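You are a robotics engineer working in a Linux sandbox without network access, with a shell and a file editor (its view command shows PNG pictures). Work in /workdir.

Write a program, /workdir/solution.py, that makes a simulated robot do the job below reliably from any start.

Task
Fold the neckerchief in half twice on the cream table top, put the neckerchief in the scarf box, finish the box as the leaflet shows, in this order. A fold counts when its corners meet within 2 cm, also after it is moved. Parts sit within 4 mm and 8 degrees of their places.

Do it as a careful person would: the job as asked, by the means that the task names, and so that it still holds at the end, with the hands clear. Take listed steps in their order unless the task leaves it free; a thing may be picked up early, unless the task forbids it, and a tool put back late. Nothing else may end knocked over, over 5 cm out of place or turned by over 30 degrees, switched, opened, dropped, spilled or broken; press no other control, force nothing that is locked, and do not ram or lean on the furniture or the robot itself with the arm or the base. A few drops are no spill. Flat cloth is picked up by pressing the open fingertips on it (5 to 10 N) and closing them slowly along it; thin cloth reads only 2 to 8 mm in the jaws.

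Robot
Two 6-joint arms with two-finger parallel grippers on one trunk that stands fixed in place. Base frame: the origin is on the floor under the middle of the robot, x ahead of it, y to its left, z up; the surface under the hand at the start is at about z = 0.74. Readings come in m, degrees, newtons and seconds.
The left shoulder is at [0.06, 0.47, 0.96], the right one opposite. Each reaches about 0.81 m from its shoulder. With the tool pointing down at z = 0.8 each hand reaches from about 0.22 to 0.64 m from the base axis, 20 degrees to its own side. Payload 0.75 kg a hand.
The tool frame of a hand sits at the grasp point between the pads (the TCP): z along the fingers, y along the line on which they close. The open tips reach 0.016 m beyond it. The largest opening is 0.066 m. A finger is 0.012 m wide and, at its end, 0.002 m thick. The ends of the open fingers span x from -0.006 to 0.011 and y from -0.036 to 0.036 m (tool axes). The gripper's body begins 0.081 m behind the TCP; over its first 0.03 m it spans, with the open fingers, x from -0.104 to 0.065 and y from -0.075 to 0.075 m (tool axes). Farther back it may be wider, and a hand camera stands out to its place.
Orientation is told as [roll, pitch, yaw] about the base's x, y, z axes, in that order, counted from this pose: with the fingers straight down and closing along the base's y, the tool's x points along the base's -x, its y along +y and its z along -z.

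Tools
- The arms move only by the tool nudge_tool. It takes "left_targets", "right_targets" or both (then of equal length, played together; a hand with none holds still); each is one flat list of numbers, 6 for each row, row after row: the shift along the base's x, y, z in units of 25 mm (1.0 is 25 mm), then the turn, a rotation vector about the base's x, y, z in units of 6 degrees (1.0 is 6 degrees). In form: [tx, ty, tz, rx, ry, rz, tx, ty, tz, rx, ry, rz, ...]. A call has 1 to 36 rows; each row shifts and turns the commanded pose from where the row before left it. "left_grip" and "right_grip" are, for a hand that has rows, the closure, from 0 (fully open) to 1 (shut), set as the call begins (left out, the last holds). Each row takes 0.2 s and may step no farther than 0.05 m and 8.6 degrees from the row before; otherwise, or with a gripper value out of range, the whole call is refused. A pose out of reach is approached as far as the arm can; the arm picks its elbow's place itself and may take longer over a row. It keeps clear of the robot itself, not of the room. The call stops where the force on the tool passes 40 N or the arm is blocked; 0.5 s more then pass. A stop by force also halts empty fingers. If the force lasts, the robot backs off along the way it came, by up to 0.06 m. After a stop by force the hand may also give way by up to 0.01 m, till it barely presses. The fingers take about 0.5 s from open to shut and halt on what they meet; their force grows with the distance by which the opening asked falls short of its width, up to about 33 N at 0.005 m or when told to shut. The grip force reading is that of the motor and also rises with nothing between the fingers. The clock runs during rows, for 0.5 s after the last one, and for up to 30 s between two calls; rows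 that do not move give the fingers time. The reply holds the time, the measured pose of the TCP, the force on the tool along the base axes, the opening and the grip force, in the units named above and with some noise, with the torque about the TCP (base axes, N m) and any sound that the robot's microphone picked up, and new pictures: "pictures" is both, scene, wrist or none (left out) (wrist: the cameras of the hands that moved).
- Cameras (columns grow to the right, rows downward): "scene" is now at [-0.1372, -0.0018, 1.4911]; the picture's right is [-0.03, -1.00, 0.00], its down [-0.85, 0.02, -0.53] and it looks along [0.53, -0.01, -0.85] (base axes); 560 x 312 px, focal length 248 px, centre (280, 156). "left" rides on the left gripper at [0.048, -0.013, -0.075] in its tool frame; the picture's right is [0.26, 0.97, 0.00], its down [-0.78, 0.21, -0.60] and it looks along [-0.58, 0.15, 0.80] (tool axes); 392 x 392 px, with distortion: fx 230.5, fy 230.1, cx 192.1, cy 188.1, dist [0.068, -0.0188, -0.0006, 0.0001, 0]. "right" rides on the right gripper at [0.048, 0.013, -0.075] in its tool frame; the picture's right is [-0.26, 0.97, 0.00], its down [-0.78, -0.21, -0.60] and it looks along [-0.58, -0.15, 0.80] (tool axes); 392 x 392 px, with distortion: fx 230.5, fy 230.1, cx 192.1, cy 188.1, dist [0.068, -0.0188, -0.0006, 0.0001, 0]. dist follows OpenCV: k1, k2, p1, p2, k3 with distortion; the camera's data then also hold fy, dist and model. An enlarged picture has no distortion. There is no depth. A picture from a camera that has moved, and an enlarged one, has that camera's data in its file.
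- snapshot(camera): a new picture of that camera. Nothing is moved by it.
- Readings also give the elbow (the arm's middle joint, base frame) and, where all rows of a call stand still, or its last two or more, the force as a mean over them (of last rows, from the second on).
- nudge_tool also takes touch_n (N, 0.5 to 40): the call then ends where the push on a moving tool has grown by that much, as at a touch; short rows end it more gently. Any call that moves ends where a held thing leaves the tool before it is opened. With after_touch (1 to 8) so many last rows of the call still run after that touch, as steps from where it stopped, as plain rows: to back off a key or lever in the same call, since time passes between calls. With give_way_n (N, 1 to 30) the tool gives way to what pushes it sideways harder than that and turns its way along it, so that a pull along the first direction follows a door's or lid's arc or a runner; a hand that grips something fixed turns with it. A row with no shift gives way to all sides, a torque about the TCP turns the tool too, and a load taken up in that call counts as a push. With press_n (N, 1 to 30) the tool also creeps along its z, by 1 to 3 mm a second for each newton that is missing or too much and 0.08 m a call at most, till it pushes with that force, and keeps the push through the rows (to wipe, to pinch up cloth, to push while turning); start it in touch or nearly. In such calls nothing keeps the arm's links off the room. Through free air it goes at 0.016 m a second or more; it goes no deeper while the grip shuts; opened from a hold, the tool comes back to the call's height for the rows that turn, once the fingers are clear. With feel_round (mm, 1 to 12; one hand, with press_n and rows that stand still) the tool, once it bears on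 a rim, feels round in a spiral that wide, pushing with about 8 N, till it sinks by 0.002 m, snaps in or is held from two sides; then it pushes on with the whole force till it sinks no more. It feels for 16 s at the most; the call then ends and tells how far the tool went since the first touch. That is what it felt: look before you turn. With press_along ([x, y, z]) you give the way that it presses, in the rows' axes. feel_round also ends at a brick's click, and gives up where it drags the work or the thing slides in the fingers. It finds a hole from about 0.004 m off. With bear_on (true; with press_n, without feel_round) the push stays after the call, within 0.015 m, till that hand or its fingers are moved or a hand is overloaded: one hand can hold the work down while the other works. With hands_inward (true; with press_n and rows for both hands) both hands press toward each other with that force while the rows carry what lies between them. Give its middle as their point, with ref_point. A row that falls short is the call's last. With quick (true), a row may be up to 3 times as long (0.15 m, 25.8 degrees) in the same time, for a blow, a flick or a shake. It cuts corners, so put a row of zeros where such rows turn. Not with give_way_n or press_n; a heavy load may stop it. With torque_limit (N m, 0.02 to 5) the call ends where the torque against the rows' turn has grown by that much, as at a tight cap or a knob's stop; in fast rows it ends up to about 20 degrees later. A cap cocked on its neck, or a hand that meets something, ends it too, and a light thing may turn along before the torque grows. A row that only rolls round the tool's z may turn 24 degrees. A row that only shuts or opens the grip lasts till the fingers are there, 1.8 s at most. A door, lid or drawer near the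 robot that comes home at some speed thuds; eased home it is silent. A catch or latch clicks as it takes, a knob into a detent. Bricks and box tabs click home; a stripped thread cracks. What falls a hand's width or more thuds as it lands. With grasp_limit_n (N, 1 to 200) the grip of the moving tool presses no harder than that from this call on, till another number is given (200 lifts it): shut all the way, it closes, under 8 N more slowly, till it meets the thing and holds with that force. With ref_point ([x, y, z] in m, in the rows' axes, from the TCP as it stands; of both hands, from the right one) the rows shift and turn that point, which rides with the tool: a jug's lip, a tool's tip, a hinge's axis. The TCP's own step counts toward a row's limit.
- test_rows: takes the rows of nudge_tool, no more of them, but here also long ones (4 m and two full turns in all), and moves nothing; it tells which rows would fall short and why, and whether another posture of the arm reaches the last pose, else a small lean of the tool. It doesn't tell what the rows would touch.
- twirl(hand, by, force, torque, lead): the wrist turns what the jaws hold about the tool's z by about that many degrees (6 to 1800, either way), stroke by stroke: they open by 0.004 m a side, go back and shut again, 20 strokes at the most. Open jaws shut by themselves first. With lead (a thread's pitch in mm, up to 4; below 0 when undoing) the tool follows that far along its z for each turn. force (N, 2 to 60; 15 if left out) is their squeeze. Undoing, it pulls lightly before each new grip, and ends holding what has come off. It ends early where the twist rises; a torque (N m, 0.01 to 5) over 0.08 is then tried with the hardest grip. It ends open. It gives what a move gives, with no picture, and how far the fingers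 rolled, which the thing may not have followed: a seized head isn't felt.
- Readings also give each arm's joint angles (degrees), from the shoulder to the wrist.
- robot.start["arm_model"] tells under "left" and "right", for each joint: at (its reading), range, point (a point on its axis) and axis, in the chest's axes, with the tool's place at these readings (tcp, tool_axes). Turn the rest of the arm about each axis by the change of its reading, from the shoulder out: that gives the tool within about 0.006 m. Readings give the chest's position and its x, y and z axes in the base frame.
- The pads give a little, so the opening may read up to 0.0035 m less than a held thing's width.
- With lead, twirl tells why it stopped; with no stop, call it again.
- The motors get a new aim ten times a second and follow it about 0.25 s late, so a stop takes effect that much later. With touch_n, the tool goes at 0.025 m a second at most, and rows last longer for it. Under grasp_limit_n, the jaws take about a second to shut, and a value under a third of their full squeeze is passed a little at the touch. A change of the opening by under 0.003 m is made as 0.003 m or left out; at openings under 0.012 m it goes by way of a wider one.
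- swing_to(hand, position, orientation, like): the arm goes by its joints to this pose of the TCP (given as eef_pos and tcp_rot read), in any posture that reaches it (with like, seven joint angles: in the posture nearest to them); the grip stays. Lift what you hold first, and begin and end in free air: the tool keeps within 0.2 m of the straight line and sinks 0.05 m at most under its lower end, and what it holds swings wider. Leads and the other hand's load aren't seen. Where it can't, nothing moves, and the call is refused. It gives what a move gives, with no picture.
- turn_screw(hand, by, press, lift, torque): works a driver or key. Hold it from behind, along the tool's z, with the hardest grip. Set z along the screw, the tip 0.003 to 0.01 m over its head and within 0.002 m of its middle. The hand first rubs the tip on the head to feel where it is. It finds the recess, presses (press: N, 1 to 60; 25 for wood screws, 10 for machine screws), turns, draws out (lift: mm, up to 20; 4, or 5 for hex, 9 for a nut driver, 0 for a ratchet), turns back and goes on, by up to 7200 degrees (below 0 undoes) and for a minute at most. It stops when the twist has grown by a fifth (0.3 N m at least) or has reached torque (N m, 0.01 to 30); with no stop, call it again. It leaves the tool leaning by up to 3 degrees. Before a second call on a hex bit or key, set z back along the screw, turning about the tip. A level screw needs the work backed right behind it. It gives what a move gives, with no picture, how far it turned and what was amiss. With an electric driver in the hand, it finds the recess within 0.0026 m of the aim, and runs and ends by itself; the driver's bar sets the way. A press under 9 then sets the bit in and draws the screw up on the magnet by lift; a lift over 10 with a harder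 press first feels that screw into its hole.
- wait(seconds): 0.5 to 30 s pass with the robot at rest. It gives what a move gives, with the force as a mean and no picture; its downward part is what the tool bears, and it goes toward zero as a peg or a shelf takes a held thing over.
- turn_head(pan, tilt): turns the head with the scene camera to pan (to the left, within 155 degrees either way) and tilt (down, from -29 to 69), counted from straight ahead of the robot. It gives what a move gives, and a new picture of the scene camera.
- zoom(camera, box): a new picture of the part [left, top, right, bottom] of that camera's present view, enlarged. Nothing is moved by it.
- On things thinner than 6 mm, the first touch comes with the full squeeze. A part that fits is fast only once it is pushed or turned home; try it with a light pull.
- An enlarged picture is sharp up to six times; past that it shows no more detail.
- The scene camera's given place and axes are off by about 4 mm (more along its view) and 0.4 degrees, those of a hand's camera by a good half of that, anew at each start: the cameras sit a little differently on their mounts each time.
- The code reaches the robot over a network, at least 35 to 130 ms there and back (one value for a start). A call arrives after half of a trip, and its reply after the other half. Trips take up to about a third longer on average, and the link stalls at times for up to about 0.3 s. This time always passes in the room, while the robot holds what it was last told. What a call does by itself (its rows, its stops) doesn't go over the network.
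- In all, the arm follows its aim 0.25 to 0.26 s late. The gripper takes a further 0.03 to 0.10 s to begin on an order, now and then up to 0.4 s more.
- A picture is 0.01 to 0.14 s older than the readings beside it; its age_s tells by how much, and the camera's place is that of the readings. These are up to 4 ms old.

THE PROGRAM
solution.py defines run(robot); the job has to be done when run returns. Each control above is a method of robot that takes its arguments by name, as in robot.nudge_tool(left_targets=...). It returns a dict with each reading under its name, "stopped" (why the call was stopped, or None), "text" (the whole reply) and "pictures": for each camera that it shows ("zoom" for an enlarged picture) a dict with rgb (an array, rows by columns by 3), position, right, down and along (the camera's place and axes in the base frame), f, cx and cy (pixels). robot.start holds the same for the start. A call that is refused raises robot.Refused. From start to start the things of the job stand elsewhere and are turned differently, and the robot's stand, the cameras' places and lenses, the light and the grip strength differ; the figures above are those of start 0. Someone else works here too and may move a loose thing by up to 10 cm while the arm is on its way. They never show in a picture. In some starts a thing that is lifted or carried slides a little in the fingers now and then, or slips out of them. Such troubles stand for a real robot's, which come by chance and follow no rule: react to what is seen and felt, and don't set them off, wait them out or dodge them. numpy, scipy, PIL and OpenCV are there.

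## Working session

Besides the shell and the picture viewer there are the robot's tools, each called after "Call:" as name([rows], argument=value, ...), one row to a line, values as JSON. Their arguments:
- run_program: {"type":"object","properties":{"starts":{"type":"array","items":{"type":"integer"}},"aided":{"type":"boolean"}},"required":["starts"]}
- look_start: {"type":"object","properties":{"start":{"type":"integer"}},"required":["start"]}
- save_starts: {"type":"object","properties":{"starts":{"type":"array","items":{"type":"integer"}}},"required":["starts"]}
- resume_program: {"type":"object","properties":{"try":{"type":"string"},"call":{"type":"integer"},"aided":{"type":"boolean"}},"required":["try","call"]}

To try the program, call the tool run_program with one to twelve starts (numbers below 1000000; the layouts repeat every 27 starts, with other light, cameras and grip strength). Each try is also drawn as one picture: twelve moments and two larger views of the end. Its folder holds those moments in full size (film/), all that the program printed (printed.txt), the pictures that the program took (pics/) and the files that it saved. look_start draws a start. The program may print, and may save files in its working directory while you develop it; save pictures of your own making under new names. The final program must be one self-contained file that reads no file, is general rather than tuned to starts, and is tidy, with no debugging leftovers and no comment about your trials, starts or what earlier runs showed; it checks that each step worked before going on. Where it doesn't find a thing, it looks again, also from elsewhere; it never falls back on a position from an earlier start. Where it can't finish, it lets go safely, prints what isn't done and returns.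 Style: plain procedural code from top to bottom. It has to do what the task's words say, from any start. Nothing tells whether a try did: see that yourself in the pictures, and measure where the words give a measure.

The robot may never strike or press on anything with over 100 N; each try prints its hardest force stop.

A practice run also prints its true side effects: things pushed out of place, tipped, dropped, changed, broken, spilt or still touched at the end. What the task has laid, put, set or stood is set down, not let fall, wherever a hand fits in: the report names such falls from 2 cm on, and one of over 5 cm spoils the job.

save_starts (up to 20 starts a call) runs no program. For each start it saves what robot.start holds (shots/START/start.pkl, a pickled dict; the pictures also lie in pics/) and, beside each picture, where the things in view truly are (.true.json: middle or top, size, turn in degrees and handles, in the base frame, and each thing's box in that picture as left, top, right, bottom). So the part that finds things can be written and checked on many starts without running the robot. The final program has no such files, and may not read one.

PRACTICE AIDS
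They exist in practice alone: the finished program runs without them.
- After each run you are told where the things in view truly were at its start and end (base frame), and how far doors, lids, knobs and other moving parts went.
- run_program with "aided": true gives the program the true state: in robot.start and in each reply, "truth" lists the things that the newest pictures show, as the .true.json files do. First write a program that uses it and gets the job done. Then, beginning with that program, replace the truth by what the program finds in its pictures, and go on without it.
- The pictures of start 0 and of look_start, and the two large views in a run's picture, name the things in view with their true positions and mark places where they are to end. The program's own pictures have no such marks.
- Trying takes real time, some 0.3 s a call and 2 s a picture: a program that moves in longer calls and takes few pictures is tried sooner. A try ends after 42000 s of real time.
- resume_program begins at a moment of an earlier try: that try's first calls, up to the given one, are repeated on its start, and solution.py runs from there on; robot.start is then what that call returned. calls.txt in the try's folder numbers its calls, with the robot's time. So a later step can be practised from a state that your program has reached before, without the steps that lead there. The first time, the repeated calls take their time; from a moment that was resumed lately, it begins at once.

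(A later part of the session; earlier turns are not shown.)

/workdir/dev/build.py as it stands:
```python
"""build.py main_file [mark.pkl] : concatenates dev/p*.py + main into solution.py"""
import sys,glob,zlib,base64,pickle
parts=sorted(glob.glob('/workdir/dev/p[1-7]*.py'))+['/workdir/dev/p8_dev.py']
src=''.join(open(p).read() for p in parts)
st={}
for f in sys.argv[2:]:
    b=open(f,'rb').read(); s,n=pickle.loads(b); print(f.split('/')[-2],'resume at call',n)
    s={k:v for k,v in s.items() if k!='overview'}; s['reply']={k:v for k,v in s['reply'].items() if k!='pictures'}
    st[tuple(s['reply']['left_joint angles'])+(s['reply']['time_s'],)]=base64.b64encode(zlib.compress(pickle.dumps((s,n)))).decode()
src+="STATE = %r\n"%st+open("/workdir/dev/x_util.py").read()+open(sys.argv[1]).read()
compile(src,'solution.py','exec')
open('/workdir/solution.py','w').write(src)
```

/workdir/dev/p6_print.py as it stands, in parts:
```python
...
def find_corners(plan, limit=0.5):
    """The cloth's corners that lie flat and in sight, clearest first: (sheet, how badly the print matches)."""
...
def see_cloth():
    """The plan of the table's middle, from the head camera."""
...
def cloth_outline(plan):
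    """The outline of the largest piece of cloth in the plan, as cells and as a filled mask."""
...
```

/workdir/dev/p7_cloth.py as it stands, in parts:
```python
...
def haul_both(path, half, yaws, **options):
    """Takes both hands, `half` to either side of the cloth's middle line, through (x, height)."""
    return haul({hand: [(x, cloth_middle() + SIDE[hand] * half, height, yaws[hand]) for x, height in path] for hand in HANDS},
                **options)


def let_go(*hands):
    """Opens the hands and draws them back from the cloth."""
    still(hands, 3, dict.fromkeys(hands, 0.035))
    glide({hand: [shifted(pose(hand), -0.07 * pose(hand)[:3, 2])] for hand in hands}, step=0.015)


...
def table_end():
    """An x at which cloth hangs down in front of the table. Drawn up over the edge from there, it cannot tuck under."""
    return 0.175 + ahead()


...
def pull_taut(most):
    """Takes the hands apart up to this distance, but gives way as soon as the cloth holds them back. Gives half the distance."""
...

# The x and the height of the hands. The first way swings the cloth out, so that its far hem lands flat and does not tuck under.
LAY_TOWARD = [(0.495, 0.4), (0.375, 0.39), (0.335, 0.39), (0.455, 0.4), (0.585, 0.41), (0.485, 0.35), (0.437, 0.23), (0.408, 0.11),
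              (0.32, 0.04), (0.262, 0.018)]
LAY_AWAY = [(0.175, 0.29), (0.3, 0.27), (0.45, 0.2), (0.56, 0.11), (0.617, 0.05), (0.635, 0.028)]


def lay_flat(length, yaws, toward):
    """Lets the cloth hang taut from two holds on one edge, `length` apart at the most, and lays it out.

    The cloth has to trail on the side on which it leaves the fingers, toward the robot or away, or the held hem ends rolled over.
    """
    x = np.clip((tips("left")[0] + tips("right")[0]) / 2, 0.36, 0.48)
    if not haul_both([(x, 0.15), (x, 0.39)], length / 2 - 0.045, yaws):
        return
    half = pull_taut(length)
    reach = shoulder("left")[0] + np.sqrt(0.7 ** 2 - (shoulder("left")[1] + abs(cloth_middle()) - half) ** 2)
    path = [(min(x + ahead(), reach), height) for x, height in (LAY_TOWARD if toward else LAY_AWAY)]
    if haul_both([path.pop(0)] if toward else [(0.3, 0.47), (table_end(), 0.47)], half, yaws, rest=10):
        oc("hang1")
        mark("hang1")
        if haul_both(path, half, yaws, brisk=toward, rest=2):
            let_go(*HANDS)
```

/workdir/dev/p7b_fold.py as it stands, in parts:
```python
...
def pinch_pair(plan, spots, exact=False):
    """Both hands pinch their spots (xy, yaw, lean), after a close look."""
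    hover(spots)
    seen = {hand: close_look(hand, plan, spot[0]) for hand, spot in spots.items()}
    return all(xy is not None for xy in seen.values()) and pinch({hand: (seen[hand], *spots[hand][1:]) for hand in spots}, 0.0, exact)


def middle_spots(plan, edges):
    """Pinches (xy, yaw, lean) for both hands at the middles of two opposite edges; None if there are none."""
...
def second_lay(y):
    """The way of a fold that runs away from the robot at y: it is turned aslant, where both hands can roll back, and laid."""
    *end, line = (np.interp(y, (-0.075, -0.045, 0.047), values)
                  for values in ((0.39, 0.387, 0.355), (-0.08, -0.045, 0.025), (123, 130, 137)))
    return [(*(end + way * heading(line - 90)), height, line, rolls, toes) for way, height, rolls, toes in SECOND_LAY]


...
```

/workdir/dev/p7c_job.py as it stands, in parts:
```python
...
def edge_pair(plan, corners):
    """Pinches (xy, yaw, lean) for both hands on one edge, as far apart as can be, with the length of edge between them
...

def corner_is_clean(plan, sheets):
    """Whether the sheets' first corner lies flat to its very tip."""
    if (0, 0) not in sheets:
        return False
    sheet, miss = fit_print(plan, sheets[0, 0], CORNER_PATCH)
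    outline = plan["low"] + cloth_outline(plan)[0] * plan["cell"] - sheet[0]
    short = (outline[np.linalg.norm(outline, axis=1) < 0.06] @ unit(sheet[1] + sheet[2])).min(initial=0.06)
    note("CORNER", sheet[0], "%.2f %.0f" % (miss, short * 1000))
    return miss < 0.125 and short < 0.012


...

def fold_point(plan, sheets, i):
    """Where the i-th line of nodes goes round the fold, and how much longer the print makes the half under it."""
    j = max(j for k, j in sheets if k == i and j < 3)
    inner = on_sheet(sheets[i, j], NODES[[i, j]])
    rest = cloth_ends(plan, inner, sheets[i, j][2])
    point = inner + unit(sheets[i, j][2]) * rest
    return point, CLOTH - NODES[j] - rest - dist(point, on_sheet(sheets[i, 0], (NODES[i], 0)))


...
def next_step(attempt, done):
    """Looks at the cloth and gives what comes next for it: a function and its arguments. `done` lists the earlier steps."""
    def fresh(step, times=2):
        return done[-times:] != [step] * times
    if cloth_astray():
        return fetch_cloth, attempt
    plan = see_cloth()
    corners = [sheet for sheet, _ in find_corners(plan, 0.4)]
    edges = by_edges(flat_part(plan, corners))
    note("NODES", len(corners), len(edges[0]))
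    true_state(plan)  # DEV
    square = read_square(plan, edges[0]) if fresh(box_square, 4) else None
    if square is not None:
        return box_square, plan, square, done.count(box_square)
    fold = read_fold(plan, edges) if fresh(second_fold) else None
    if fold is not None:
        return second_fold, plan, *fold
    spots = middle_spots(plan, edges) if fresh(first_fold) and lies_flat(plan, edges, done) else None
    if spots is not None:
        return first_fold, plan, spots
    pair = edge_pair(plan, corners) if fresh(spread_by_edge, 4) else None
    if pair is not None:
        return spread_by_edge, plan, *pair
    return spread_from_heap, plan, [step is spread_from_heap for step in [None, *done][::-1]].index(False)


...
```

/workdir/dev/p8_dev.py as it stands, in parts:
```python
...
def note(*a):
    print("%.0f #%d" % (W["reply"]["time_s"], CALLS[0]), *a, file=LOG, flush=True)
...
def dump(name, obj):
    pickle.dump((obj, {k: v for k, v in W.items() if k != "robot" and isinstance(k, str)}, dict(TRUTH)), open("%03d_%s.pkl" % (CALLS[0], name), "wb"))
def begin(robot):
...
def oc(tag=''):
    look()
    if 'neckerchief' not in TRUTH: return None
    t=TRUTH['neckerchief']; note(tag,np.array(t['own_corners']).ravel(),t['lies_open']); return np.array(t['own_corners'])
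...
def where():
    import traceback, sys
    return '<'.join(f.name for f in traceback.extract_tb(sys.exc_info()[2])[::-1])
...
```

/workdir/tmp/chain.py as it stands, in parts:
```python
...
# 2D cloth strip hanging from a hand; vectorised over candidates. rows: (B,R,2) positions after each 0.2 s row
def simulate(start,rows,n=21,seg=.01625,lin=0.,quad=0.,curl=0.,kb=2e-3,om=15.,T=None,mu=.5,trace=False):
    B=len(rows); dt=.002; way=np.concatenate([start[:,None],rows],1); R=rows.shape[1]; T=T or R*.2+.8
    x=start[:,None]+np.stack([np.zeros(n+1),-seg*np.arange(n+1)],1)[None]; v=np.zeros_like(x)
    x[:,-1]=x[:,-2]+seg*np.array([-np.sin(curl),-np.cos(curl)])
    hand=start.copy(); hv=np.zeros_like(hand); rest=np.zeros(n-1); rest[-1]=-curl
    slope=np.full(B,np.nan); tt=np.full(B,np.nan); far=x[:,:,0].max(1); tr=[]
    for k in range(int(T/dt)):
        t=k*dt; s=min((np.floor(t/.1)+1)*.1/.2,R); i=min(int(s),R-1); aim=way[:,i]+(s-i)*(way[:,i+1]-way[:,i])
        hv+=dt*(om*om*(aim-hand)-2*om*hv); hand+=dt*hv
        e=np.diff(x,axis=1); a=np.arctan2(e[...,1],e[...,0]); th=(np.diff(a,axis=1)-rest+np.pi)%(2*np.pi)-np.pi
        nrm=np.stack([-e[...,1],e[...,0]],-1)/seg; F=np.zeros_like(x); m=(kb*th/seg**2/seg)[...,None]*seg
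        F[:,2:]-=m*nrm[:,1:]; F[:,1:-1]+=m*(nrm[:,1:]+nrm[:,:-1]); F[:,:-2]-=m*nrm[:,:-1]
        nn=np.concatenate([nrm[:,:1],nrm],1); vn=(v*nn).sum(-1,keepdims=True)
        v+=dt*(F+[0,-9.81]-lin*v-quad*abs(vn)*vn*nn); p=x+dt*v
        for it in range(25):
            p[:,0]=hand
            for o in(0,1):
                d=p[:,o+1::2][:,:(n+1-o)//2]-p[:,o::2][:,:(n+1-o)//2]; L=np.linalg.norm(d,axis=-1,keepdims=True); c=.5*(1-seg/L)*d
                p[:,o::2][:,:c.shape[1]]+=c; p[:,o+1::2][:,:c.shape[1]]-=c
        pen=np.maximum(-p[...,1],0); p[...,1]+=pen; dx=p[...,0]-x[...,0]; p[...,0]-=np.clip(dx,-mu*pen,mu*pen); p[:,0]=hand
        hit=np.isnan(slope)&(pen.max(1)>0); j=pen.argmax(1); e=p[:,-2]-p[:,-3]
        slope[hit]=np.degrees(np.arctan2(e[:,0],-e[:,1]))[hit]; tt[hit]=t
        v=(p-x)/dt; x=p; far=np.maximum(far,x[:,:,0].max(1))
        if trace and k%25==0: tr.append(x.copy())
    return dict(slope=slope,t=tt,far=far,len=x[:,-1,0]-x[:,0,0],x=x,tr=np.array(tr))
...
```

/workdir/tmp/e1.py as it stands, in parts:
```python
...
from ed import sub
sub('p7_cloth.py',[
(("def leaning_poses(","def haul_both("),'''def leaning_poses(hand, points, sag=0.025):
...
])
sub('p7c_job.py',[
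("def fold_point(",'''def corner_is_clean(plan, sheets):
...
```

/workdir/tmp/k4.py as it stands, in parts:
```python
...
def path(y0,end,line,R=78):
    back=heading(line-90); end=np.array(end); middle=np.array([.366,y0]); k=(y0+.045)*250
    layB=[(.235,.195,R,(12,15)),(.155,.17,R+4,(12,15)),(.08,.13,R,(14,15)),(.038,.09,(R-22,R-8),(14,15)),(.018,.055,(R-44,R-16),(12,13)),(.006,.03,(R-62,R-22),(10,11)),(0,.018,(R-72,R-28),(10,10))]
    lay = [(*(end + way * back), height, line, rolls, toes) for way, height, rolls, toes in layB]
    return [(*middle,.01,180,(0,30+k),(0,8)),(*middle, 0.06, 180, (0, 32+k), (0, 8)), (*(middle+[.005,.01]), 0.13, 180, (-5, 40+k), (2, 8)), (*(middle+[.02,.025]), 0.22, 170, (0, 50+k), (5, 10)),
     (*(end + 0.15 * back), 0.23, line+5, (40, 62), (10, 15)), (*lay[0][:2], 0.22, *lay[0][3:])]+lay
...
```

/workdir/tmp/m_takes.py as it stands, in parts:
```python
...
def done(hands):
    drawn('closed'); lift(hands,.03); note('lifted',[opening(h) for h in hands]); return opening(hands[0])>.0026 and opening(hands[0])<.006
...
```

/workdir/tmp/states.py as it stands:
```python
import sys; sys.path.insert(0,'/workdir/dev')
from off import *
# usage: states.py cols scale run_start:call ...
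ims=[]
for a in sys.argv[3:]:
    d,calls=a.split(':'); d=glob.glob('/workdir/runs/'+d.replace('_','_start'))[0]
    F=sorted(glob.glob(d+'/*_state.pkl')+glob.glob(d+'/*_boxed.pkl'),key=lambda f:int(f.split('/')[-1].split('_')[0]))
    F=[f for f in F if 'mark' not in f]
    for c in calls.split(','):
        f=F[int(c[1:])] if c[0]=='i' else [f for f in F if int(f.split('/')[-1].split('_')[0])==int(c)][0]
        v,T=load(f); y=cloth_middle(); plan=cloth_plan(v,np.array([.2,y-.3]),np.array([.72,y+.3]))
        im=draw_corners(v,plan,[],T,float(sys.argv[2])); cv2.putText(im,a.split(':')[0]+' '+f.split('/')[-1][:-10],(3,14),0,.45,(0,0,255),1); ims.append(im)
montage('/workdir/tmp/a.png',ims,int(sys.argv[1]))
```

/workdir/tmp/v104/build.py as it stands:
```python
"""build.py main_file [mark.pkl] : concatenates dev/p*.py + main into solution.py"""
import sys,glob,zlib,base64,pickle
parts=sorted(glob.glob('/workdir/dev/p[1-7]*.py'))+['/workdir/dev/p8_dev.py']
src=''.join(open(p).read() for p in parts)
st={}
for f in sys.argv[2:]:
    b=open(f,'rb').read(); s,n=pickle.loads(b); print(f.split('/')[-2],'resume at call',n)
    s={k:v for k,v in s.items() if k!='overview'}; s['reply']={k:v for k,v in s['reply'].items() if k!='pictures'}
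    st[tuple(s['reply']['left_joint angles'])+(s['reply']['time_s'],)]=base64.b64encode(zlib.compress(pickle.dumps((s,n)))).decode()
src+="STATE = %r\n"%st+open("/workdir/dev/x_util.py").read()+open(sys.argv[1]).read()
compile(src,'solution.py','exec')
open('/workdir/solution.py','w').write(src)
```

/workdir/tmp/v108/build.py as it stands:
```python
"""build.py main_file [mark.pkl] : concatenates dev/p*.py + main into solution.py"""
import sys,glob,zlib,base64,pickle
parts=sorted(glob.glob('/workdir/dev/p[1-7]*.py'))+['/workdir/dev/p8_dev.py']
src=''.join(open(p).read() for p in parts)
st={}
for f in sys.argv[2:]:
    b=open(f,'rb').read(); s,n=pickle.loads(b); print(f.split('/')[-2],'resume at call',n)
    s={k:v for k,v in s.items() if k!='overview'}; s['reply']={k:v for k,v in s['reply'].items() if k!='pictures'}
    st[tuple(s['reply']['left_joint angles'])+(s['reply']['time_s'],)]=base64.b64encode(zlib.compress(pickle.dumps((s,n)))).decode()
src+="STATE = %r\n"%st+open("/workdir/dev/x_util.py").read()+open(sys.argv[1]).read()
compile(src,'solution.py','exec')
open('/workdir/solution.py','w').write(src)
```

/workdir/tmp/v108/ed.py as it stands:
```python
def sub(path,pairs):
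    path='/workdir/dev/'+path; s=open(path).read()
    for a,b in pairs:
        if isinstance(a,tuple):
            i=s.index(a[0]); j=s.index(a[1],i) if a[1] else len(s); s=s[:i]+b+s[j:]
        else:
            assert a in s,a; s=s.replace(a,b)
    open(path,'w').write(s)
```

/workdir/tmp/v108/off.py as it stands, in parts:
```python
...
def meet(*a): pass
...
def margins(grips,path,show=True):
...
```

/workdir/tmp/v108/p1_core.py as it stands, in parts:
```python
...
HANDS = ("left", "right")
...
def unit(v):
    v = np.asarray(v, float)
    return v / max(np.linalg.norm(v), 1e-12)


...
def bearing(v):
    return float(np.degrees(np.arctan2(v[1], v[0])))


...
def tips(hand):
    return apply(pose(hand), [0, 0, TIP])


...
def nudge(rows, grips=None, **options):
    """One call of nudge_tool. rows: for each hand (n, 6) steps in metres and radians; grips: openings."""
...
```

```bash
cd /workdir; python3 tmp/states.py 3 0.9 109_21:i0,i1,i2,i3,i4,i5; ls runs/109_start21/ | head -50; ls runs/109_start21/film
```

```text
254_state.pkl
255_close_left.pkl
255_close_right.pkl
303_state.pkl
304_close_left.pkl
304_close_right.pkl
338_state.pkl
339_close_left.pkl
339_close_right.pkl
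380_state.pkl
381_close_left.pkl
381_close_right.pkl
415_state.pkl
415_tip.pkl
416_close_right.pkl
431_trail.pkl
432_tip.pkl
433_close_left.pkl
448_trail.pkl
451_tip.pkl
452_close_right.pkl
486_state.pkl
calls.txt
film
film.png
log.txt
mark_252_look.pkl
mark_291_hang1.pkl
mark_301_look.pkl
mark_326_hang1.pkl
mark_336_look.pkl
mark_368_hang1.pkl
mark_378_look.pkl
mark_403_hang1.pkl
mark_413_look.pkl
mark_444_PC.pkl
mark_474_hang1.pkl
mark_484_look.pkl
pics
printed.txt
solution.py
00_423s.png
01_424s.png
02_500s.png
03_516s.png
04_571s.png
05_606s.png
06_640s.png
07_696s.png
08_738s.png
09_782s.png
10_837s.png
11_845s.png
```

View /workdir/tmp/a.png

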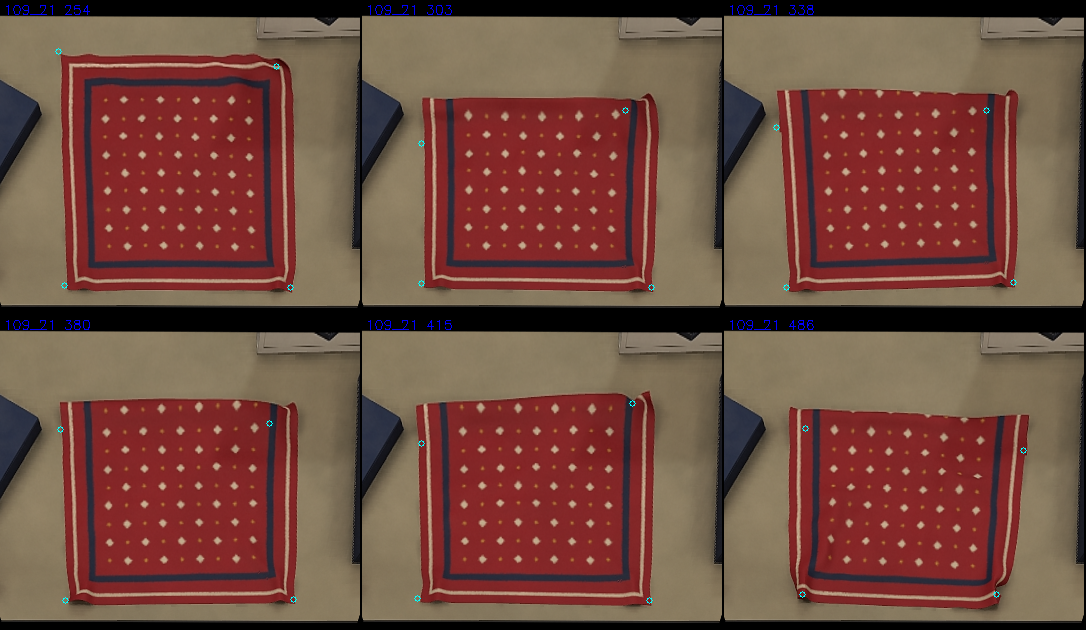

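```bash
cd /workdir; sed -n 271,295p runs/108_start21/calls.txt | tr '\n' ';'; cat > tmp/chain7.py <<'EOF'
import sys; sys.path.insert(0,'tmp')
from chain import *
np.set_printoptions(precision=3,suppress=True,linewidth=220)
def stretch(way,f,R=14):
    way=np.array(way); t=np.arange(1,R)/f
    return np.stack([np.interp(t,np.arange(len(way)),way[:,k]) for k in (0,1)],1)
P=[(0.495, 0.4), (0.375, 0.39), (0.335, 0.39), (0.455, 0.4), (0.585, 0.41), (0.485, 0.35), (0.437, 0.23), (0.408, 0.11),(0.32, 0.04), (0.262, 0.018)]
A=[(.302,.5),(.44,.5),(.573,.5)]; B=[(.64,.5),(.5,.5),(.366,.5)]
F=(1,1.12,1.25)
print('obsA',np.array([.716,.684,.607,.541,.565,.614,.644,.642,.616])-.605); print('obsB',np.array([.282,.247,.311,.414,.461,.469,.442,.392,.349])-.39)
for lin,quad in((.3,0),(1,0),(2,0),(.3,2),(1,3)):
  for n in (19,21):
    W=[P]*3+[A,B]; FF=F+(1,1)
    o=simulate(np.array([w[0] for w in W]),np.array([stretch(w,f) for w,f in zip(W,FF)]),n=n,lin=lin,quad=quad,T=2.9,trace=True)
    print(lin,quad,n,'slope',o['slope'][:3].round(),'short',(n*16.25-o['len'][:3]*1000).round(),'B',(o['tr'][19::3,4,-1,0]-.366)[:10])
EOF
python3 tmp/chain7.py
```

```text
271 466.8 s snapshot;272 467.0 s snapshot;273 468.6 s nudge_tool;274 468.8 s snapshot;275 468.9 s snapshot;276 469.1 s snapshot;277 469.4 s snapshot;278 469.6 s snapshot;279 469.7 s snapshot;280 469.9 s snapshot;281 470.1 s snapshot;282 470.2 s snapshot;283 474.0 s nudge_tool;284 474.2 s snapshot;285 475.4 s nudge_tool;286 475.6 s snapshot;287 475.8 s snapshot;288 475.9 s snapshot;289 476.1 s snapshot;290 476.3 s snapshot;291 476.4 s snapshot;292 476.6 s snapshot;293 476.7 s snapshot;294 476.9 s snapshot;obsA [ 0.111  0.079  0.002 -0.064 -0.04   0.009  0.039  0.037  0.011]
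obsB [-0.108 -0.143 -0.079  0.024  0.071  0.079  0.052  0.002 -0.041]
0.3 0 19 slope [95. 78. 52.] short [  3.  71. 141.] B [-0.071  0.134  0.185  0.104 -0.094 -0.174 -0.114  0.053  0.157  0.126]
0.3 0 21 slope [83. 82. 75.] short [ 3. 21. 77.] B [-0.111  0.095  0.194  0.163 -0.028 -0.161 -0.169 -0.052  0.124  0.166]
1 0 19 slope [75. 66. 47.] short [ 3. 40. 85.] B [-0.069  0.092  0.138  0.078 -0.053 -0.111 -0.069  0.023  0.086  0.064]
1 0 21 slope [75. 65. 63.] short [ 3.  5. 46.] B [-0.1    0.055  0.141  0.12  -0.008 -0.097 -0.104 -0.032  0.061  0.087]
2 0 19 slope [63. 56. 42.] short [ 3.  5. 37.] B [-0.067  0.045  0.087  0.056 -0.018 -0.054 -0.038  0.002  0.032  0.027]
2 0 21 slope [75. 52. 57.] short [ 3.  3. 14.] B [-0.088  0.016  0.083  0.078  0.009 -0.042 -0.051 -0.022  0.017  0.033]
0.3 2 19 slope [69. 59. 46.] short [ 3. 10. 46.] B [-0.061  0.058  0.101  0.062 -0.033 -0.078 -0.051  0.013  0.061  0.048]
0.3 2 21 slope [85. 60. 63.] short [ 3.  3. 25.] B [-0.085  0.031  0.1    0.091  0.001 -0.067 -0.075 -0.025  0.04   0.065]
1 3 19 slope [66. 53. 43.] short [ 3.  3. 13.] B [-0.059  0.022  0.061  0.048 -0.008 -0.04  -0.033 -0.002  0.027  0.026]
1 3 21 slope [78. 47. 59.] short [3. 3. 3.] B [-0.075  0.002  0.055  0.062  0.014 -0.03  -0.041 -0.021  0.012  0.03 ]
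```

```bash
cd /workdir; sed -i 's/mu=.5,trace=False/mu=.5,trace=False,g=9.81/; s/\[0,-9.81\]/[0,-g]/' tmp/chain.py; cat > tmp/chain7.py <<'EOF'
import sys; sys.path.insert(0,'tmp')
from chain import *
np.set_printoptions(precision=3,suppress=True,linewidth=220)
def stretch(way,f,R=14):
    way=np.array(way); t=np.arange(1,R)/f
    return np.stack([np.interp(t,np.arange(len(way)),way[:,k]) for k in (0,1)],1)
P=[(0.495, 0.4), (0.375, 0.39), (0.335, 0.39), (0.455, 0.4), (0.585, 0.41), (0.485, 0.35), (0.437, 0.23), (0.408, 0.11),(0.32, 0.04), (0.262, 0.018)]
A=[(.302,.5),(.44,.5),(.573,.5)]; B=[(.64,.5),(.5,.5),(.366,.5)]
F=(1,1.12,1.25)
oA=np.array([.7125,.666,.578,.539,.575,.63,.658,.65,.616])-.614; oB=np.array([.2875,.2525,.32,.423,.478,.485,.448,.39,.35])-.404
tA=np.array([468.78,468.94,469.1,469.4,469.57,469.73,469.9,470.07,470.23])-.12-468.02+.4; tB=1.06+.165*np.arange(9)
print(oA,oB)
for g in (5,6,7.5):
 for lin,quad in((.5,0),(1.2,0),(2,0),(.5,1.5)):
    W=[P]*3+[A,B]; FF=F+(1,1); n=21
    o=simulate(np.array([w[0] for w in W]),np.array([stretch(w,f) for w,f in zip(W,FF)]),n=n,lin=lin,quad=quad,T=2.9,trace=True,g=g,om=11.)
    t=np.arange(len(o['tr']))*.05; e=[]
    for b,tt,ob,x0 in((3,tA,oA,.573),(4,tB,oB,.366)):
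        r=[(np.sqrt(np.mean((np.interp(tt+d,t,o['tr'][:,b,-1,0])-x0-ob)**2)),d) for d in np.arange(-.25,.3,.025)]; e+=list(min(r))
    print(g,lin,quad,'slope',o['slope'][:3].round(),'short',(n*16.25-o['len'][:3]*1000).round(),'err',np.array(e))
EOF
python3 tmp/chain7.py
```

```text
[ 0.099  0.052 -0.036 -0.075 -0.039  0.016  0.044  0.036  0.002] [-0.117 -0.152 -0.084  0.019  0.074  0.081  0.044 -0.014 -0.054]
5 0.5 0 slope [-91. -29.  76.] short [67.  3.  3.] err [ 0.074  0.2    0.074 -0.125]
5 1.2 0 slope [-88. -30.  84.] short [120.  58.   3.] err [ 0.028  0.2    0.033 -0.075]
5 2 0 slope [-77. -32. -13.] short [151. 106.   3.] err [ 0.015  0.2    0.025 -0.075]
5 0.5 1.5 slope [-82. -34.  90.] short [87. 54.  3.] err [ 0.029  0.175  0.029 -0.1  ]
6 0.5 0 slope [-52.  72.  74.] short [3. 3. 3.] err [ 0.069  0.075  0.069 -0.25 ]
6 1.2 0 slope [-51.  73.  69.] short [4. 3. 3.] err [ 0.026  0.075  0.028 -0.2  ]
6 2 0 slope [-50.  -4.  72.] short [93. 51.  3.] err [ 0.01   0.075  0.017 -0.175]
6 0.5 1.5 slope [-50.  11.  73.] short [5. 3. 3.] err [ 0.024  0.075  0.02  -0.225]
7.5 0.5 0 slope [78. 74. 75.] short [3. 3. 3.] err [ 0.07  -0.1    0.081 -0.25 ]
7.5 1.2 0 slope [88. 63. 64.] short [3. 3. 3.] err [ 0.033 -0.075  0.041 -0.25 ]
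7.5 2 0 slope [-1. 55. 61.] short [3. 3. 3.] err [ 0.015 -0.05   0.022 -0.25 ]
7.5 0.5 1.5 slope [90. 64. 67.] short [3. 3. 3.] err [ 0.028 -0.075  0.035 -0.25 ]
```

```bash
cd /workdir; cat > tmp/chain8.py <<'EOF'
import sys; sys.path.insert(0,'tmp')
from chain import *
np.set_printoptions(precision=2,suppress=True,linewidth=220)
def stretch(way,f,R=12):
    way=np.array(way); t=np.arange(1,R)/f
    return np.stack([np.interp(t,np.arange(len(way)),way[:,k]) for k in (0,1)],1)
def table(C,models=((5,2,21,11),(6,2,21,13),(5.5,1.5,22,12),(5.5,2.3,20,12)),F=(1,1.2),T=2.6):
    st=np.array([w[0] for w in C.values() for f in F]); rows=np.array([stretch(w,f) for w in C.values() for f in F]); O=[]
    for g,lin,n,om in models:
        o=simulate(st,rows,n=n,lin=lin,g=g,om=om,T=T); O.append(np.c_[o['slope'],n*16.25-1000*o['len'],o['far']*1000].reshape(len(C),len(F),3))
    O=np.concatenate(O,1)
    for k,name in enumerate(C): print(name.ljust(7),'slope',' '.join('%3.0f'%v for v in O[k,:,0]),' short',' '.join('%3.0f'%v for v in O[k,:,1]),' far %.0f'%O[k,:,2].max())
if __name__=='__main__':
  E=[(.262,.018)]
  table({'old':[(.655,.365),(.58,.318),(.5,.262),(.42,.2),(.345,.14),(.29,.075)]+E,
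   'ru1':[(.655,.385),(.53,.385),(.42,.3),(.34,.19),(.285,.08)]+E,
   'ru2':[(.655,.375),(.52,.35),(.41,.26),(.33,.16),(.28,.06)]+E,
   'ru3':[(.655,.375),(.515,.375),(.42,.27),(.35,.15),(.29,.05)]+E,
   'ru4':[(.655,.385),(.515,.38),(.4,.3),(.33,.18),(.29,.06)]+E,
   'ru5':[(.655,.39),(.515,.39),(.39,.34),(.33,.21),(.29,.08)]+E,
   'f1':[(.5,.39),(.63,.39),(.63,.39),(.5,.37),(.41,.27),(.34,.15),(.29,.05)]+E,
   'f1b':[(.5,.39),(.63,.39),(.63,.39),(.63,.39),(.5,.35),(.41,.25),(.34,.14),(.29,.05)]+E,
   'f2':[(.37,.39),(.5,.39),(.63,.39),(.63,.39),(.5,.36),(.41,.26),(.34,.15),(.29,.05)]+E,
   'f2b':[(.37,.39),(.5,.39),(.63,.39),(.63,.39),(.6,.37),(.5,.3),(.41,.21),(.34,.12),(.29,.05)]+E,
   'f2c':[(.34,.39),(.47,.39),(.6,.39),(.62,.39),(.55,.36),(.46,.28),(.39,.18),(.32,.08)]+E,
   'f2d':[(.34,.39),(.47,.39),(.6,.39),(.62,.39),(.5,.37),(.42,.27),(.36,.16),(.3,.06)]+E,
   })
EOF
time python3 tmp/chain8.py
```

```text
old     slope   0   0   0   0   0  -0   1   7  short  12   3  10   3  15   3   8   3  far 678
ru1     slope  63  51  59  48  65  54  59  42  short  53  68  65  80  71  84  53  69  far 657
ru2     slope  66  57  69  57  23  35  66  56  short  48  55  58  63  59  68  48  56  far 657
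ru3     slope  64  58  68  57  58  60  65  55  short  22  34  31  45  36  50  22  35  far 658
ru4     slope  72  56  68  53  74  61  67  46  short  51  71  69  86  75  91  54  72  far 657
ru5     slope  71  49  66  39  75  53  63  40  short  70  95  95 115 100 119  73 100  far 657
f1      slope  84  54  79  43  90  52  75  47  short  13  35  22  52  18  48  17  43  far 718
f1b     slope  72  32  70  29  68  26  70  40  short  30  48  46  63  45  71  33  50  far 736
f2      slope  76  56  70  59  84  54  66  58  short  18  44  30  65  25  66  21  50  far 774
f2b     slope  34  31  25  32  25  28  39  35  short  27  34  36  40  41  54  29  31  far 797
f2c     slope  53  42  46  47  55  42  46  45  short   8  20  13  35  16  40   9  22  far 775
f2d     slope  73  56  69  59  80  57  64  57  short  12  33  18  54  16  54  13  39  far 765
real	0m7.034s
user	0m7.068s
sys	0m0.022s
```

```bash
cd /workdir; sed -i 's/dt=.002/dt=.004/; s/k%25==0/k%12==0/; s/range(25)/range(30)/' tmp/chain.py; cat > tmp/chain4.py <<'EOF'
import sys; sys.path.insert(0,'tmp')
from chain import *
rng=np.random.default_rng(1); mode=sys.argv[1]
seed=np.array({'a':[(.655,.375),(.53,.365),(.44,.26),(.38,.14),(.31,.05)],'b':[(.55,.39),(.64,.39),(.6,.385),(.48,.35),(.42,.23),(.37,.11),(.3,.04)]}[mode]); R=len(seed)
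def stretch(way,f):
    t=np.arange(1,R+3)/f
    return np.stack([np.interp(t,np.arange(len(way)),way[:,k]) for k in (0,1)],1)
def fix(p):
    w=np.vstack([p.reshape(-1,2),[.262,.018]]); w[:,0]=np.clip(w[:,0],.262,.655); w[:,1]=np.clip(w[:,1],.018,.41); w[0,1]=max(w[0,1],.375)
    for it in range(20):
        for i in range(len(w)-1):
            d=w[i+1]-w[i]; L=np.linalg.norm(d); lim=.14 if i<len(w)-2 else .075
            if L>lim:
                c=d*(1-lim/L)
                if i==len(w)-2: w[i]+=c
                elif i==0: w[i+1]-=c
                else: w[i]+=c/2; w[i+1]-=c/2
    return w
def score(ws):
    out=[];info=[]; B=len(ws)
    for g,lin,n,om,f in((5,2,21,11,1.2),(6,2,20,13,1.05),(5.5,1.7,22,12,1.1)):
        o=simulate(ws[:,0].copy(),np.array([stretch(w,f) for w in ws]),n=n,lin=lin,g=g,om=om,T=R*.2*f+.6)
        s=np.nan_to_num(o['slope']); sh=n*16.25-1000*o['len']
        out.append(np.minimum(s,60)-1.3*np.maximum(sh-8,0)-1500*np.maximum(o['far']-.7,0)); info.append(np.c_[s,sh,o['far']*1000])
    out=np.array(out); return .6*out.min(0)+.4*out.mean(0),np.array(info)
m=seed.ravel(); Cv=np.eye(2*R)*.025**2
for g in range(11):
    ws=np.array([fix(p) for p in rng.multivariate_normal(m,Cv,60)]); sc,info=score(ws); k=np.argsort(-sc)[:10]; P=ws[k,:-1].reshape(10,-1)
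    D=P-m; Cv=.6*Cv+.4*D.T@D/10+1e-6*np.eye(2*R); m=P.mean(0)
    if g%5==0: print(g,sc[k[0]].round(),ws[k[0]].round(3).tolist(),info[:,k[0]].round().tolist(),flush=True)
EOF
time (python3 tmp/chain4.py a > tmp/c4a.txt 2>&1 & python3 tmp/chain4.py b > tmp/c4b.txt 2>&1; wait); cat tmp/c4a.txt tmp/c4b.txt
```

```text
0 51.0 [[0.655, 0.4], [0.516, 0.383], [0.434, 0.269], [0.397, 0.134], [0.31, 0.076], [0.262, 0.018]] [[56.0, 6.0, 657.0], [65.0, 3.0, 657.0], [48.0, 8.0, 657.0]]
5 58.0 [[0.654, 0.41], [0.516, 0.393], [0.453, 0.29], [0.418, 0.154], [0.297, 0.083], [0.262, 0.018]] [[58.0, 7.0, 656.0], [66.0, 3.0, 656.0], [58.0, 8.0, 656.0]]
10 58.0 [[0.655, 0.41], [0.517, 0.389], [0.458, 0.292], [0.412, 0.16], [0.319, 0.065], [0.262, 0.018]] [[58.0, 7.0, 656.0], [66.0, 3.0, 657.0], [58.0, 9.0, 657.0]]
0 60.0 [[0.527, 0.41], [0.655, 0.362], [0.579, 0.387], [0.443, 0.355], [0.406, 0.221], [0.397, 0.082], [0.301, 0.018], [0.262, 0.018]] [[59.0, 3.0, 677.0], [78.0, 3.0, 693.0], [76.0, 3.0, 694.0]]
5 60.0 [[0.508, 0.39], [0.64, 0.404], [0.569, 0.388], [0.44, 0.333], [0.402, 0.208], [0.391, 0.118], [0.303, 0.045], [0.262, 0.018]] [[62.0, 5.0, 658.0], [75.0, 3.0, 671.0], [76.0, 7.0, 672.0]]
10 60.0 [[0.508, 0.381], [0.635, 0.403], [0.582, 0.371], [0.449, 0.345], [0.436, 0.207], [0.361, 0.107], [0.294, 0.027], [0.262, 0.018]] [[61.0, 3.0, 660.0], [76.0, 3.0, 673.0], [74.0, 3.0, 675.0]]
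real	0m50.320s
user	1m29.376s
sys	0m0.050s
```

```bash
cd /workdir; cat > dev/m_x.py <<'EOF'
E=[(.262,.018)]
PATHS={'a':[(.655,.41),(.517,.39),(.455,.29),(.41,.155),(.315,.068)]+E,
 'b':[(.51,.39),(.638,.403),(.575,.38),(.445,.34),(.42,.207),(.37,.11),(.298,.04)]+E,
 'a63':[(.63,.41),(.495,.39),(.44,.285),(.405,.15),(.315,.065)]+E,
 'a2':[(.655,.39),(.517,.38),(.44,.27),(.385,.14),(.305,.06)]+E,
 'ru3':[(.655,.375),(.515,.375),(.42,.27),(.35,.15),(.29,.05)]+E,
 'a3':[(.655,.41),(.517,.39),(.47,.28),(.44,.145),(.32,.075)]+E}
def run(robot):
    V=[]; begin(robot)
    try:
        if 'MOCK' in globals(): half,yaws=.15,{'left':0,'right':0}; nudge({h:[np.zeros(6)] for h in HANDS},dict.fromkeys(HANDS,0)); haul_both([(.36,.15)],half,yaws)
        else:
            plan=see_cloth(); corners=[s for s,_ in find_corners(plan,.4)]; near=sorted(corners,key=lambda s:s[0][0])[:2]
            spots,length,inward=edge_pair(plan,near); pinch_pair(plan,spots)
            line=bearing(spots["left"][0]-spots["right"][0]); yaws={hand:180*round((yaw+90-line)/180) for hand,(_,yaw,_) in spots.items()}; note(length,line,yaws)
            haul_both([(.36,.15),(.36,.39)],length/2-.04,yaws); half=pull_taut(length+.01)
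        for name in ('a','b','a63','a2','ru3','a3','a'):
            path=PATHS[name]
            if not haul_both([(.42,.3),(.5,.42),path[0]],half,yaws,rest=10): break
            oc('hang1')
            if not haul_both(path[1:],half,yaws,brisk=True,rest=2): break
            oc('LAID '+name); dump('state',see_cloth()['view'])
    except Exception as e: note('EXC',repr(e),where())
EOF
python3 dev/build.py dev/m_x.py runs/105_start21/mark_246_look.pkl; python3 dev/mock.py runs/105_start21/mark_246_look.pkl; grep quick tmp/mock/log.txt
```

```text
105_start21 resume at call 246
MOCK 266 left rows 7 q [ 60.  28. 109.  -2.  41.  60.] step [ 8. 13. 18.  0. 26.  8.]
MOCK 276 right rows 7 q [ 56.  24. 119.   0.  35.  54.] step [11. 16. 27.  0. 19. 11.]
ok
421 #252 quick rows 7 took 0.00 cpu 0.25
421 #257 quick rows 10 took 0.00 cpu 0.36
421 #262 quick rows 7 took 0.00 cpu 0.23
421 #267 quick rows 7 took 0.00 cpu 0.23
421 #272 quick rows 7 took 0.00 cpu 0.23
421 #277 quick rows 7 took 0.00 cpu 0.24
421 #282 quick rows 7 took 0.00 cpu 0.25
```

Call:
resume_program(try="105_start21", call=246, aided=true)

```text
start 21: the program ran to its end; ended at 534 s after 58 calls; force stops 0; side effects: neckerchief is still touched; picture: runs/110_start21/film.png
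truly, at the start (base frame, m): neckerchief middle [0.412, -0.065, 0.755], its own corners [[0.407, 0.045, 0.741], [0.358, -0.07, 0.741], [0.384, -0.244, 0.741], [0.459, -0.046, 0.741]], 25% lying open; cream table top top [0.51, -0.05, 0.74], turned -90.0 degrees; scarf box top [0.435, -0.434, 0.744], turned -92.0 degrees; scarf box lid middle [0.468, 0.404, 0.766], turned -121.0 degrees; scent bottle middle [0.482, 0.057, 0.756], turned 108.0 degrees; cedar block middle [0.583, 0.143, 0.755], turned 22.0 degrees; ring case middle [0.27, 0.011, 0.755], turned 49.0 degrees; guest soap middle [0.584, -0.133, 0.754], turned 171.0 degrees; lip balm middle [0.52, -0.274, 0.754], turned -65.0 degrees; scarf box middle [0.466, -0.435, 0.76], turned -92.0 degrees
truly, at the end (base frame, m): neckerchief middle [0.436, -0.014, 0.746], its own corners [[0.626, 0.186, 0.741], [0.245, 0.144, 0.767], [0.248, -0.17, 0.757], [0.615, -0.191, 0.76]], 94% lying open; cream table top top [0.51, -0.05, 0.74], turned -90.0 degrees; scarf box lid middle [0.468, 0.404, 0.766], turned -121.0 degrees; scent bottle middle [0.266, 0.311, 0.756], turned 135.0 degrees; cedar block middle [0.587, 0.553, 0.755], turned 90.0 degrees; ring case middle [0.265, -0.609, 0.755], turned -49.0 degrees; guest soap middle [0.469, -0.63, 0.754], turned 135.0 degrees; scarf box middle [0.465, -0.437, 0.76], turned -92.0 degrees
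```

```bash
cd /workdir; grep -E "quick|LAID|hang1 \[|TROUBLE|!!|EXC" runs/110_start21/log.txt | cut -c1-170; python3 tmp/states.py 4 0.8 110_21:i0,i1,i2,i3,i4,i5,i6
```

```text
468 #271 hang1 [ 0.667  0.168  0.786  0.666  0.121  1.124  0.658 -0.151  1.118  0.689 -0.196  0.82 ] 0.09
468 #272 quick rows 7 took 2.50 cpu 0.26
470 #273 LAID a [ 0.642  0.168  0.741  0.259  0.133  0.755  0.249 -0.169  0.762  0.608 -0.205  0.76 ] 0.92
477 #276 hang1 [ 0.532  0.167  0.759  0.506  0.123  1.099  0.498 -0.167  1.091  0.551 -0.2    0.784] 0.11
477 #277 quick rows 10 took 3.10 cpu 0.37
480 #278 LAID b [ 0.649  0.17   0.742  0.26   0.137  0.743  0.252 -0.174  0.751  0.62  -0.205  0.76 ] 0.94
488 #281 hang1 [ 0.655  0.164  0.78   0.635  0.124  1.12   0.625 -0.16   1.107  0.659 -0.199  0.808] 0.1
488 #282 quick rows 7 took 2.50 cpu 0.22
491 #283 LAID a63 [ 0.639  0.166  0.741  0.257  0.134  0.754  0.258 -0.167  0.756  0.605 -0.21   0.759] 0.9
499 #286 hang1 [ 0.68   0.156  0.755  0.66   0.123  1.094  0.646 -0.162  1.087  0.686 -0.208  0.788] 0.1
499 #287 quick rows 7 took 2.50 cpu 0.23
501 #288 LAID a2 [ 0.633  0.181  0.741  0.255  0.132  0.754  0.254 -0.174  0.757  0.622 -0.194  0.76 ] 0.93
509 #291 hang1 [ 0.657  0.159  0.741  0.662  0.125  1.077  0.653 -0.159  1.072  0.678 -0.213  0.774] 0.1
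509 #292 quick rows 7 took 2.50 cpu 0.22
512 #293 LAID ru3 [ 0.639  0.173  0.741  0.254  0.136  0.753  0.25  -0.172  0.757  0.617 -0.202  0.76 ] 0.94
520 #296 hang1 [ 0.684  0.163  0.775  0.67   0.126  1.116  0.657 -0.161  1.105  0.697 -0.205  0.807] 0.1
520 #297 quick rows 7 took 3.00 cpu 0.26
523 #298 LAID a3 [ 0.634  0.176  0.741  0.25   0.145  0.757  0.246 -0.169  0.756  0.613 -0.199  0.76 ] 0.93
531 #301 hang1 [ 0.673  0.143  0.763  0.663  0.121  1.107  0.662 -0.163  1.107  0.699 -0.215  0.811] 0.1
531 #302 quick rows 7 took 2.50 cpu 0.26
533 #303 LAID a [ 0.626  0.186  0.741  0.245  0.144  0.767  0.248 -0.17   0.757  0.615 -0.191  0.76 ] 0.94
```

View /workdir/tmp/a.png

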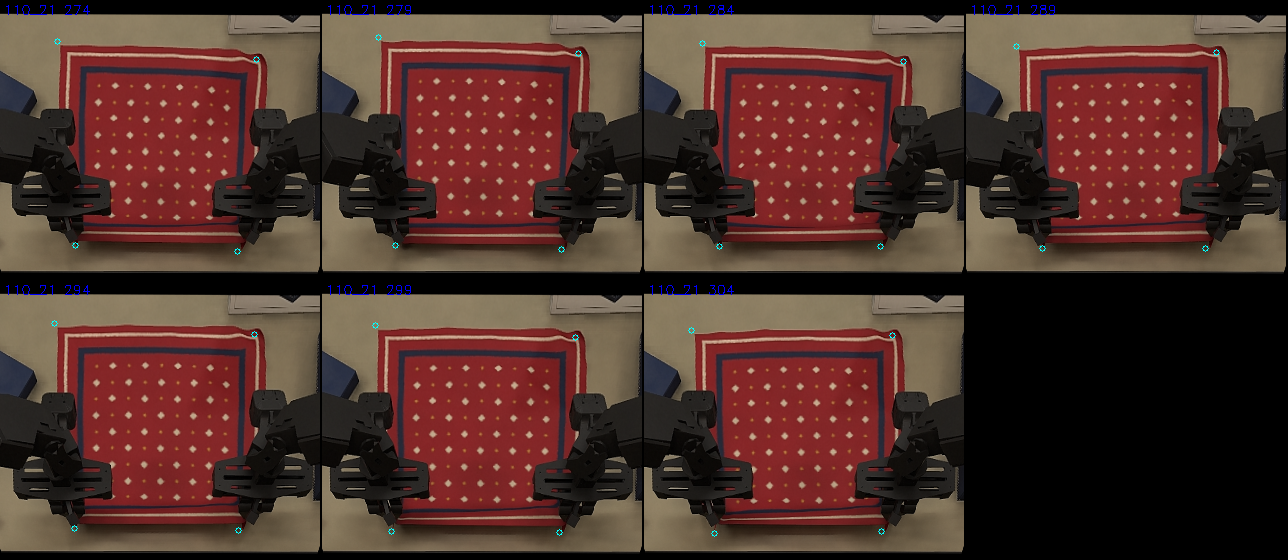

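```bash
cd /workdir; cat > tmp/e2.py <<'EOF'
import sys; sys.path.insert(0,'/workdir/dev')
from ed import sub
sub('p7_cloth.py',[
(("# The x and the height of the hands.","LAY_AWAY = "),'''# The x and the height of the hands. The first way begins with a level run, so that the hem trails when it lands and does not tuck under.
LAY_TOWARD = [(0.655, 0.412), (0.517, 0.392), (0.455, 0.29), (0.41, 0.155), (0.315, 0.068), (0.262, 0.018)]
'''),
("def lay_flat(",'''def far_corners_clean(plan, corners):
    """Whether both corners that point away from the robot lie flat to their very tips."""
    outline, clean = plan["low"] + cloth_outline(plan)[0] * plan["cell"], 0
    for sheet, miss in corners:
        inward, near = unit(sheet[1] + sheet[2]), outline[np.linalg.norm(outline - sheet[0], axis=1) < 0.06]
        short = ((near - sheet[0]) @ inward).min(initial=0.06)
        note("CORNER", sheet[0], "%.2f %.0f" % (miss, short * 1000))
        clean += inward[0] < -0.3 and miss < 0.125 and short < 0.012
    return clean >= 2


def lay_flat('''),
(('    if haul_both([path.pop(0)]',None),'''    if not toward:
        if haul_both([(0.3, 0.47), (table_end(), 0.47)], half, yaws, rest=6) and haul_both(path, half, yaws, rest=2):
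            let_go(*HANDS)
        return
    for way_up in ([], [(0.42, 0.3), (0.5, 0.42)], [(0.36, 0.3), (0.42, 0.45), (0.58, 0.44)]):
        if not haul_both(way_up + path[:1], half, yaws, rest=10):
            return
        oc("hang1")
        if not haul_both(path[1:], half, yaws, brisk=True, rest=2):
            return
        plan = see_cloth()
        dump("laid", plan["view"]); meet("LAID")  # DEV
        W["curled"] = not far_corners_clean(plan, find_corners(plan, 0.3))
        if not W["curled"]:
            break
    let_go(*HANDS)
'''),
])
sub('p7c_job.py',[
(("def corner_is_clean(","def fold_point("),""),
("    corners = [sheet for sheet, _ in find_corners(plan, 0.4)]\n","    found = find_corners(plan, 0.4)\n    corners = [sheet for sheet, _ in found]\n"),
(("    spots = middle_spots(plan, edges) if","    if pair is not None"),'''    # The far corners of the spread cloth stay outside as they are. One that laying has not flattened must go elsewhere.
    spread = len(edges[0]) >= (40 if done[-1:] == [spread_by_edge] else 44)
    curled, weary = W.pop("curled", False) and spread, done.count(spread_from_heap) + done.count(spread_by_edge) > 7
    spots = middle_spots(plan, edges) if fresh(first_fold) and spread and (far_corners_clean(plan, found) or weary) else None
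    if spots is not None:
        return first_fold, plan, spots
    pair = edge_pair(plan, corners) if fresh(spread_by_edge, 3) and not curled else None
'''),
])
EOF
python3 tmp/e2.py; cat > dev/m_x.py <<'EOF'
def run(robot):
    V=[]; begin(robot)
    try:
        far_corners_clean=lambda *a: False
        haul_both([(.36,.15)],.15,{'left':0,'right':0}); nudge({h:[np.zeros(6)] for h in HANDS},dict.fromkeys(HANDS,0))
        for y,near in ((0,.22),(-.06,.24),(.07,.22)):
            W['cloth middle']=y; W['near']=near
            for yaws in ({'left':0,'right':0},{'left':180,'right':-180}):
              for tw in (True,False):
                nudge({h:[np.zeros(6)] for h in HANDS},dict.fromkeys(HANDS,0))
                lay_flat(.31,yaws,tw)
        for y in (-.075,-.045,0,.045):
            print(y,margins(dict.fromkeys(HANDS,(.088,180)),[(*second_lay(y)[1][:2],.235,second_lay(y)[0][3]+5,(40,68),(10,15)),(*second_lay(y)[0][:2],.23,*second_lay(y)[0][3:])]+second_lay(y)+[(x,y,h+.04,*r) for x,y,h,*r in second_lay(y)[:0:-1]]+[(*second_lay(y)[0][:2],.23,*second_lay(y)[0][3:])]))
    except Exception as e: note('EXC',repr(e),where())
EOF
sed -n '/^def margins/,/return worst/p' dev/off.py >> dev/m_x.py; python3 dev/build.py dev/m_x.py runs/105_start21/mark_246_look.pkl; python3 dev/mock.py runs/105_start21/mark_246_look.pkl; grep -c quick tmp/mock/log.txt;  grep quick tmp/mock/log.txt | cut -d' ' -f5 | sort | uniq -c
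```

```text
105_start21 resume at call 246
MOCK 341 left rows 7 q [60. 33. 99. -2. 46. 61.] step [ 8. 10. 16.  0. 26.  8.]
MOCK 346 left rows 7 q [60. 33. 99. -2. 46. 61.] step [ 8. 10. 16.  0. 26.  8.]
MOCK 351 left rows 7 q [60. 33. 99. -2. 46. 61.] step [ 8. 10. 16.  0. 27.  8.]
MOCK 381 left rows 7 q [ 60.  33.  99.  -2.  46. 161.] step [ 8. 10. 16.  0. 27.  0.]
MOCK 386 left rows 7 q [ 60.  33.  99.  -2.  46. 161.] step [ 8. 10. 16.  0. 26.  0.]
MOCK 392 left rows 7 q [ 60.  33.  99.  -2.  46. 161.] step [ 8. 10. 16.  0. 27.  0.]
MOCK 422 right rows 7 q [63. 34. 99.  0. 45. 60.] step [ 9. 11. 15.  0. 25.  9.]
MOCK 427 right rows 7 q [63. 34. 99.  0. 45. 60.] step [ 9. 11. 15.  0. 25.  9.]
MOCK 432 right rows 7 q [63. 34. 99.  0. 45. 60.] step [ 9. 11. 15.  0. 26.  9.]
MOCK 462 right rows 7 q [ 63.  34.  99.   0.  45. 158.] step [ 9. 11. 15.  0. 26.  0.]
MOCK 467 right rows 7 q [ 63.  34.  99.   0.  45. 158.] step [ 9. 11. 15.  0. 25.  0.]
MOCK 473 right rows 7 q [ 63.  34.  99.   0.  45. 158.] step [ 9. 11. 15.  0. 26.  0.]
left 29h 27h 21h 15h 16h 20h 23h 23h 24h 27h 26h 24h 20h 21h 27h
right 12s 12s 17s 13f 13f 11f 8f 8f 8f 10f 10f 13f 15f 15f 12s
-0.075 {'left': (15, 'h'), 'right': (8, 'f')}
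left 35h 33h 25h 18h 18h 22h 26h 27h 29h 31h 29h 26h 23h 24h 31h
right 11s 11s 14s 21f 21f 20f 18f 18f 13s 14s 22s 24f 23f 24f 11s
-0.045 {'left': (18, 'h'), 'right': (11, 's')}
left 41h 38h 30h 22h 22h 27h 31h 32h 34h 37h 34h 30h 27h 28h 36p
right 9s 9s 12s 21f 21f 20f 18f 16s 11s 12s 19s 24f 23f 23s 9s
0 {'left': (22, 'h'), 'right': (9, 's')}
left 43p 43p 33p 25h 26h 23P 27P 30s 31s 37s 29P 33P 30p 30p 33p
right 8h 7h 9s 22f 22f 22f 20f 13s 9s 10s 17s 22s 24f 20s 8h
0.045 {'left': (23, 'P'), 'right': (7, 'h')}
ok
18
     18 7
```

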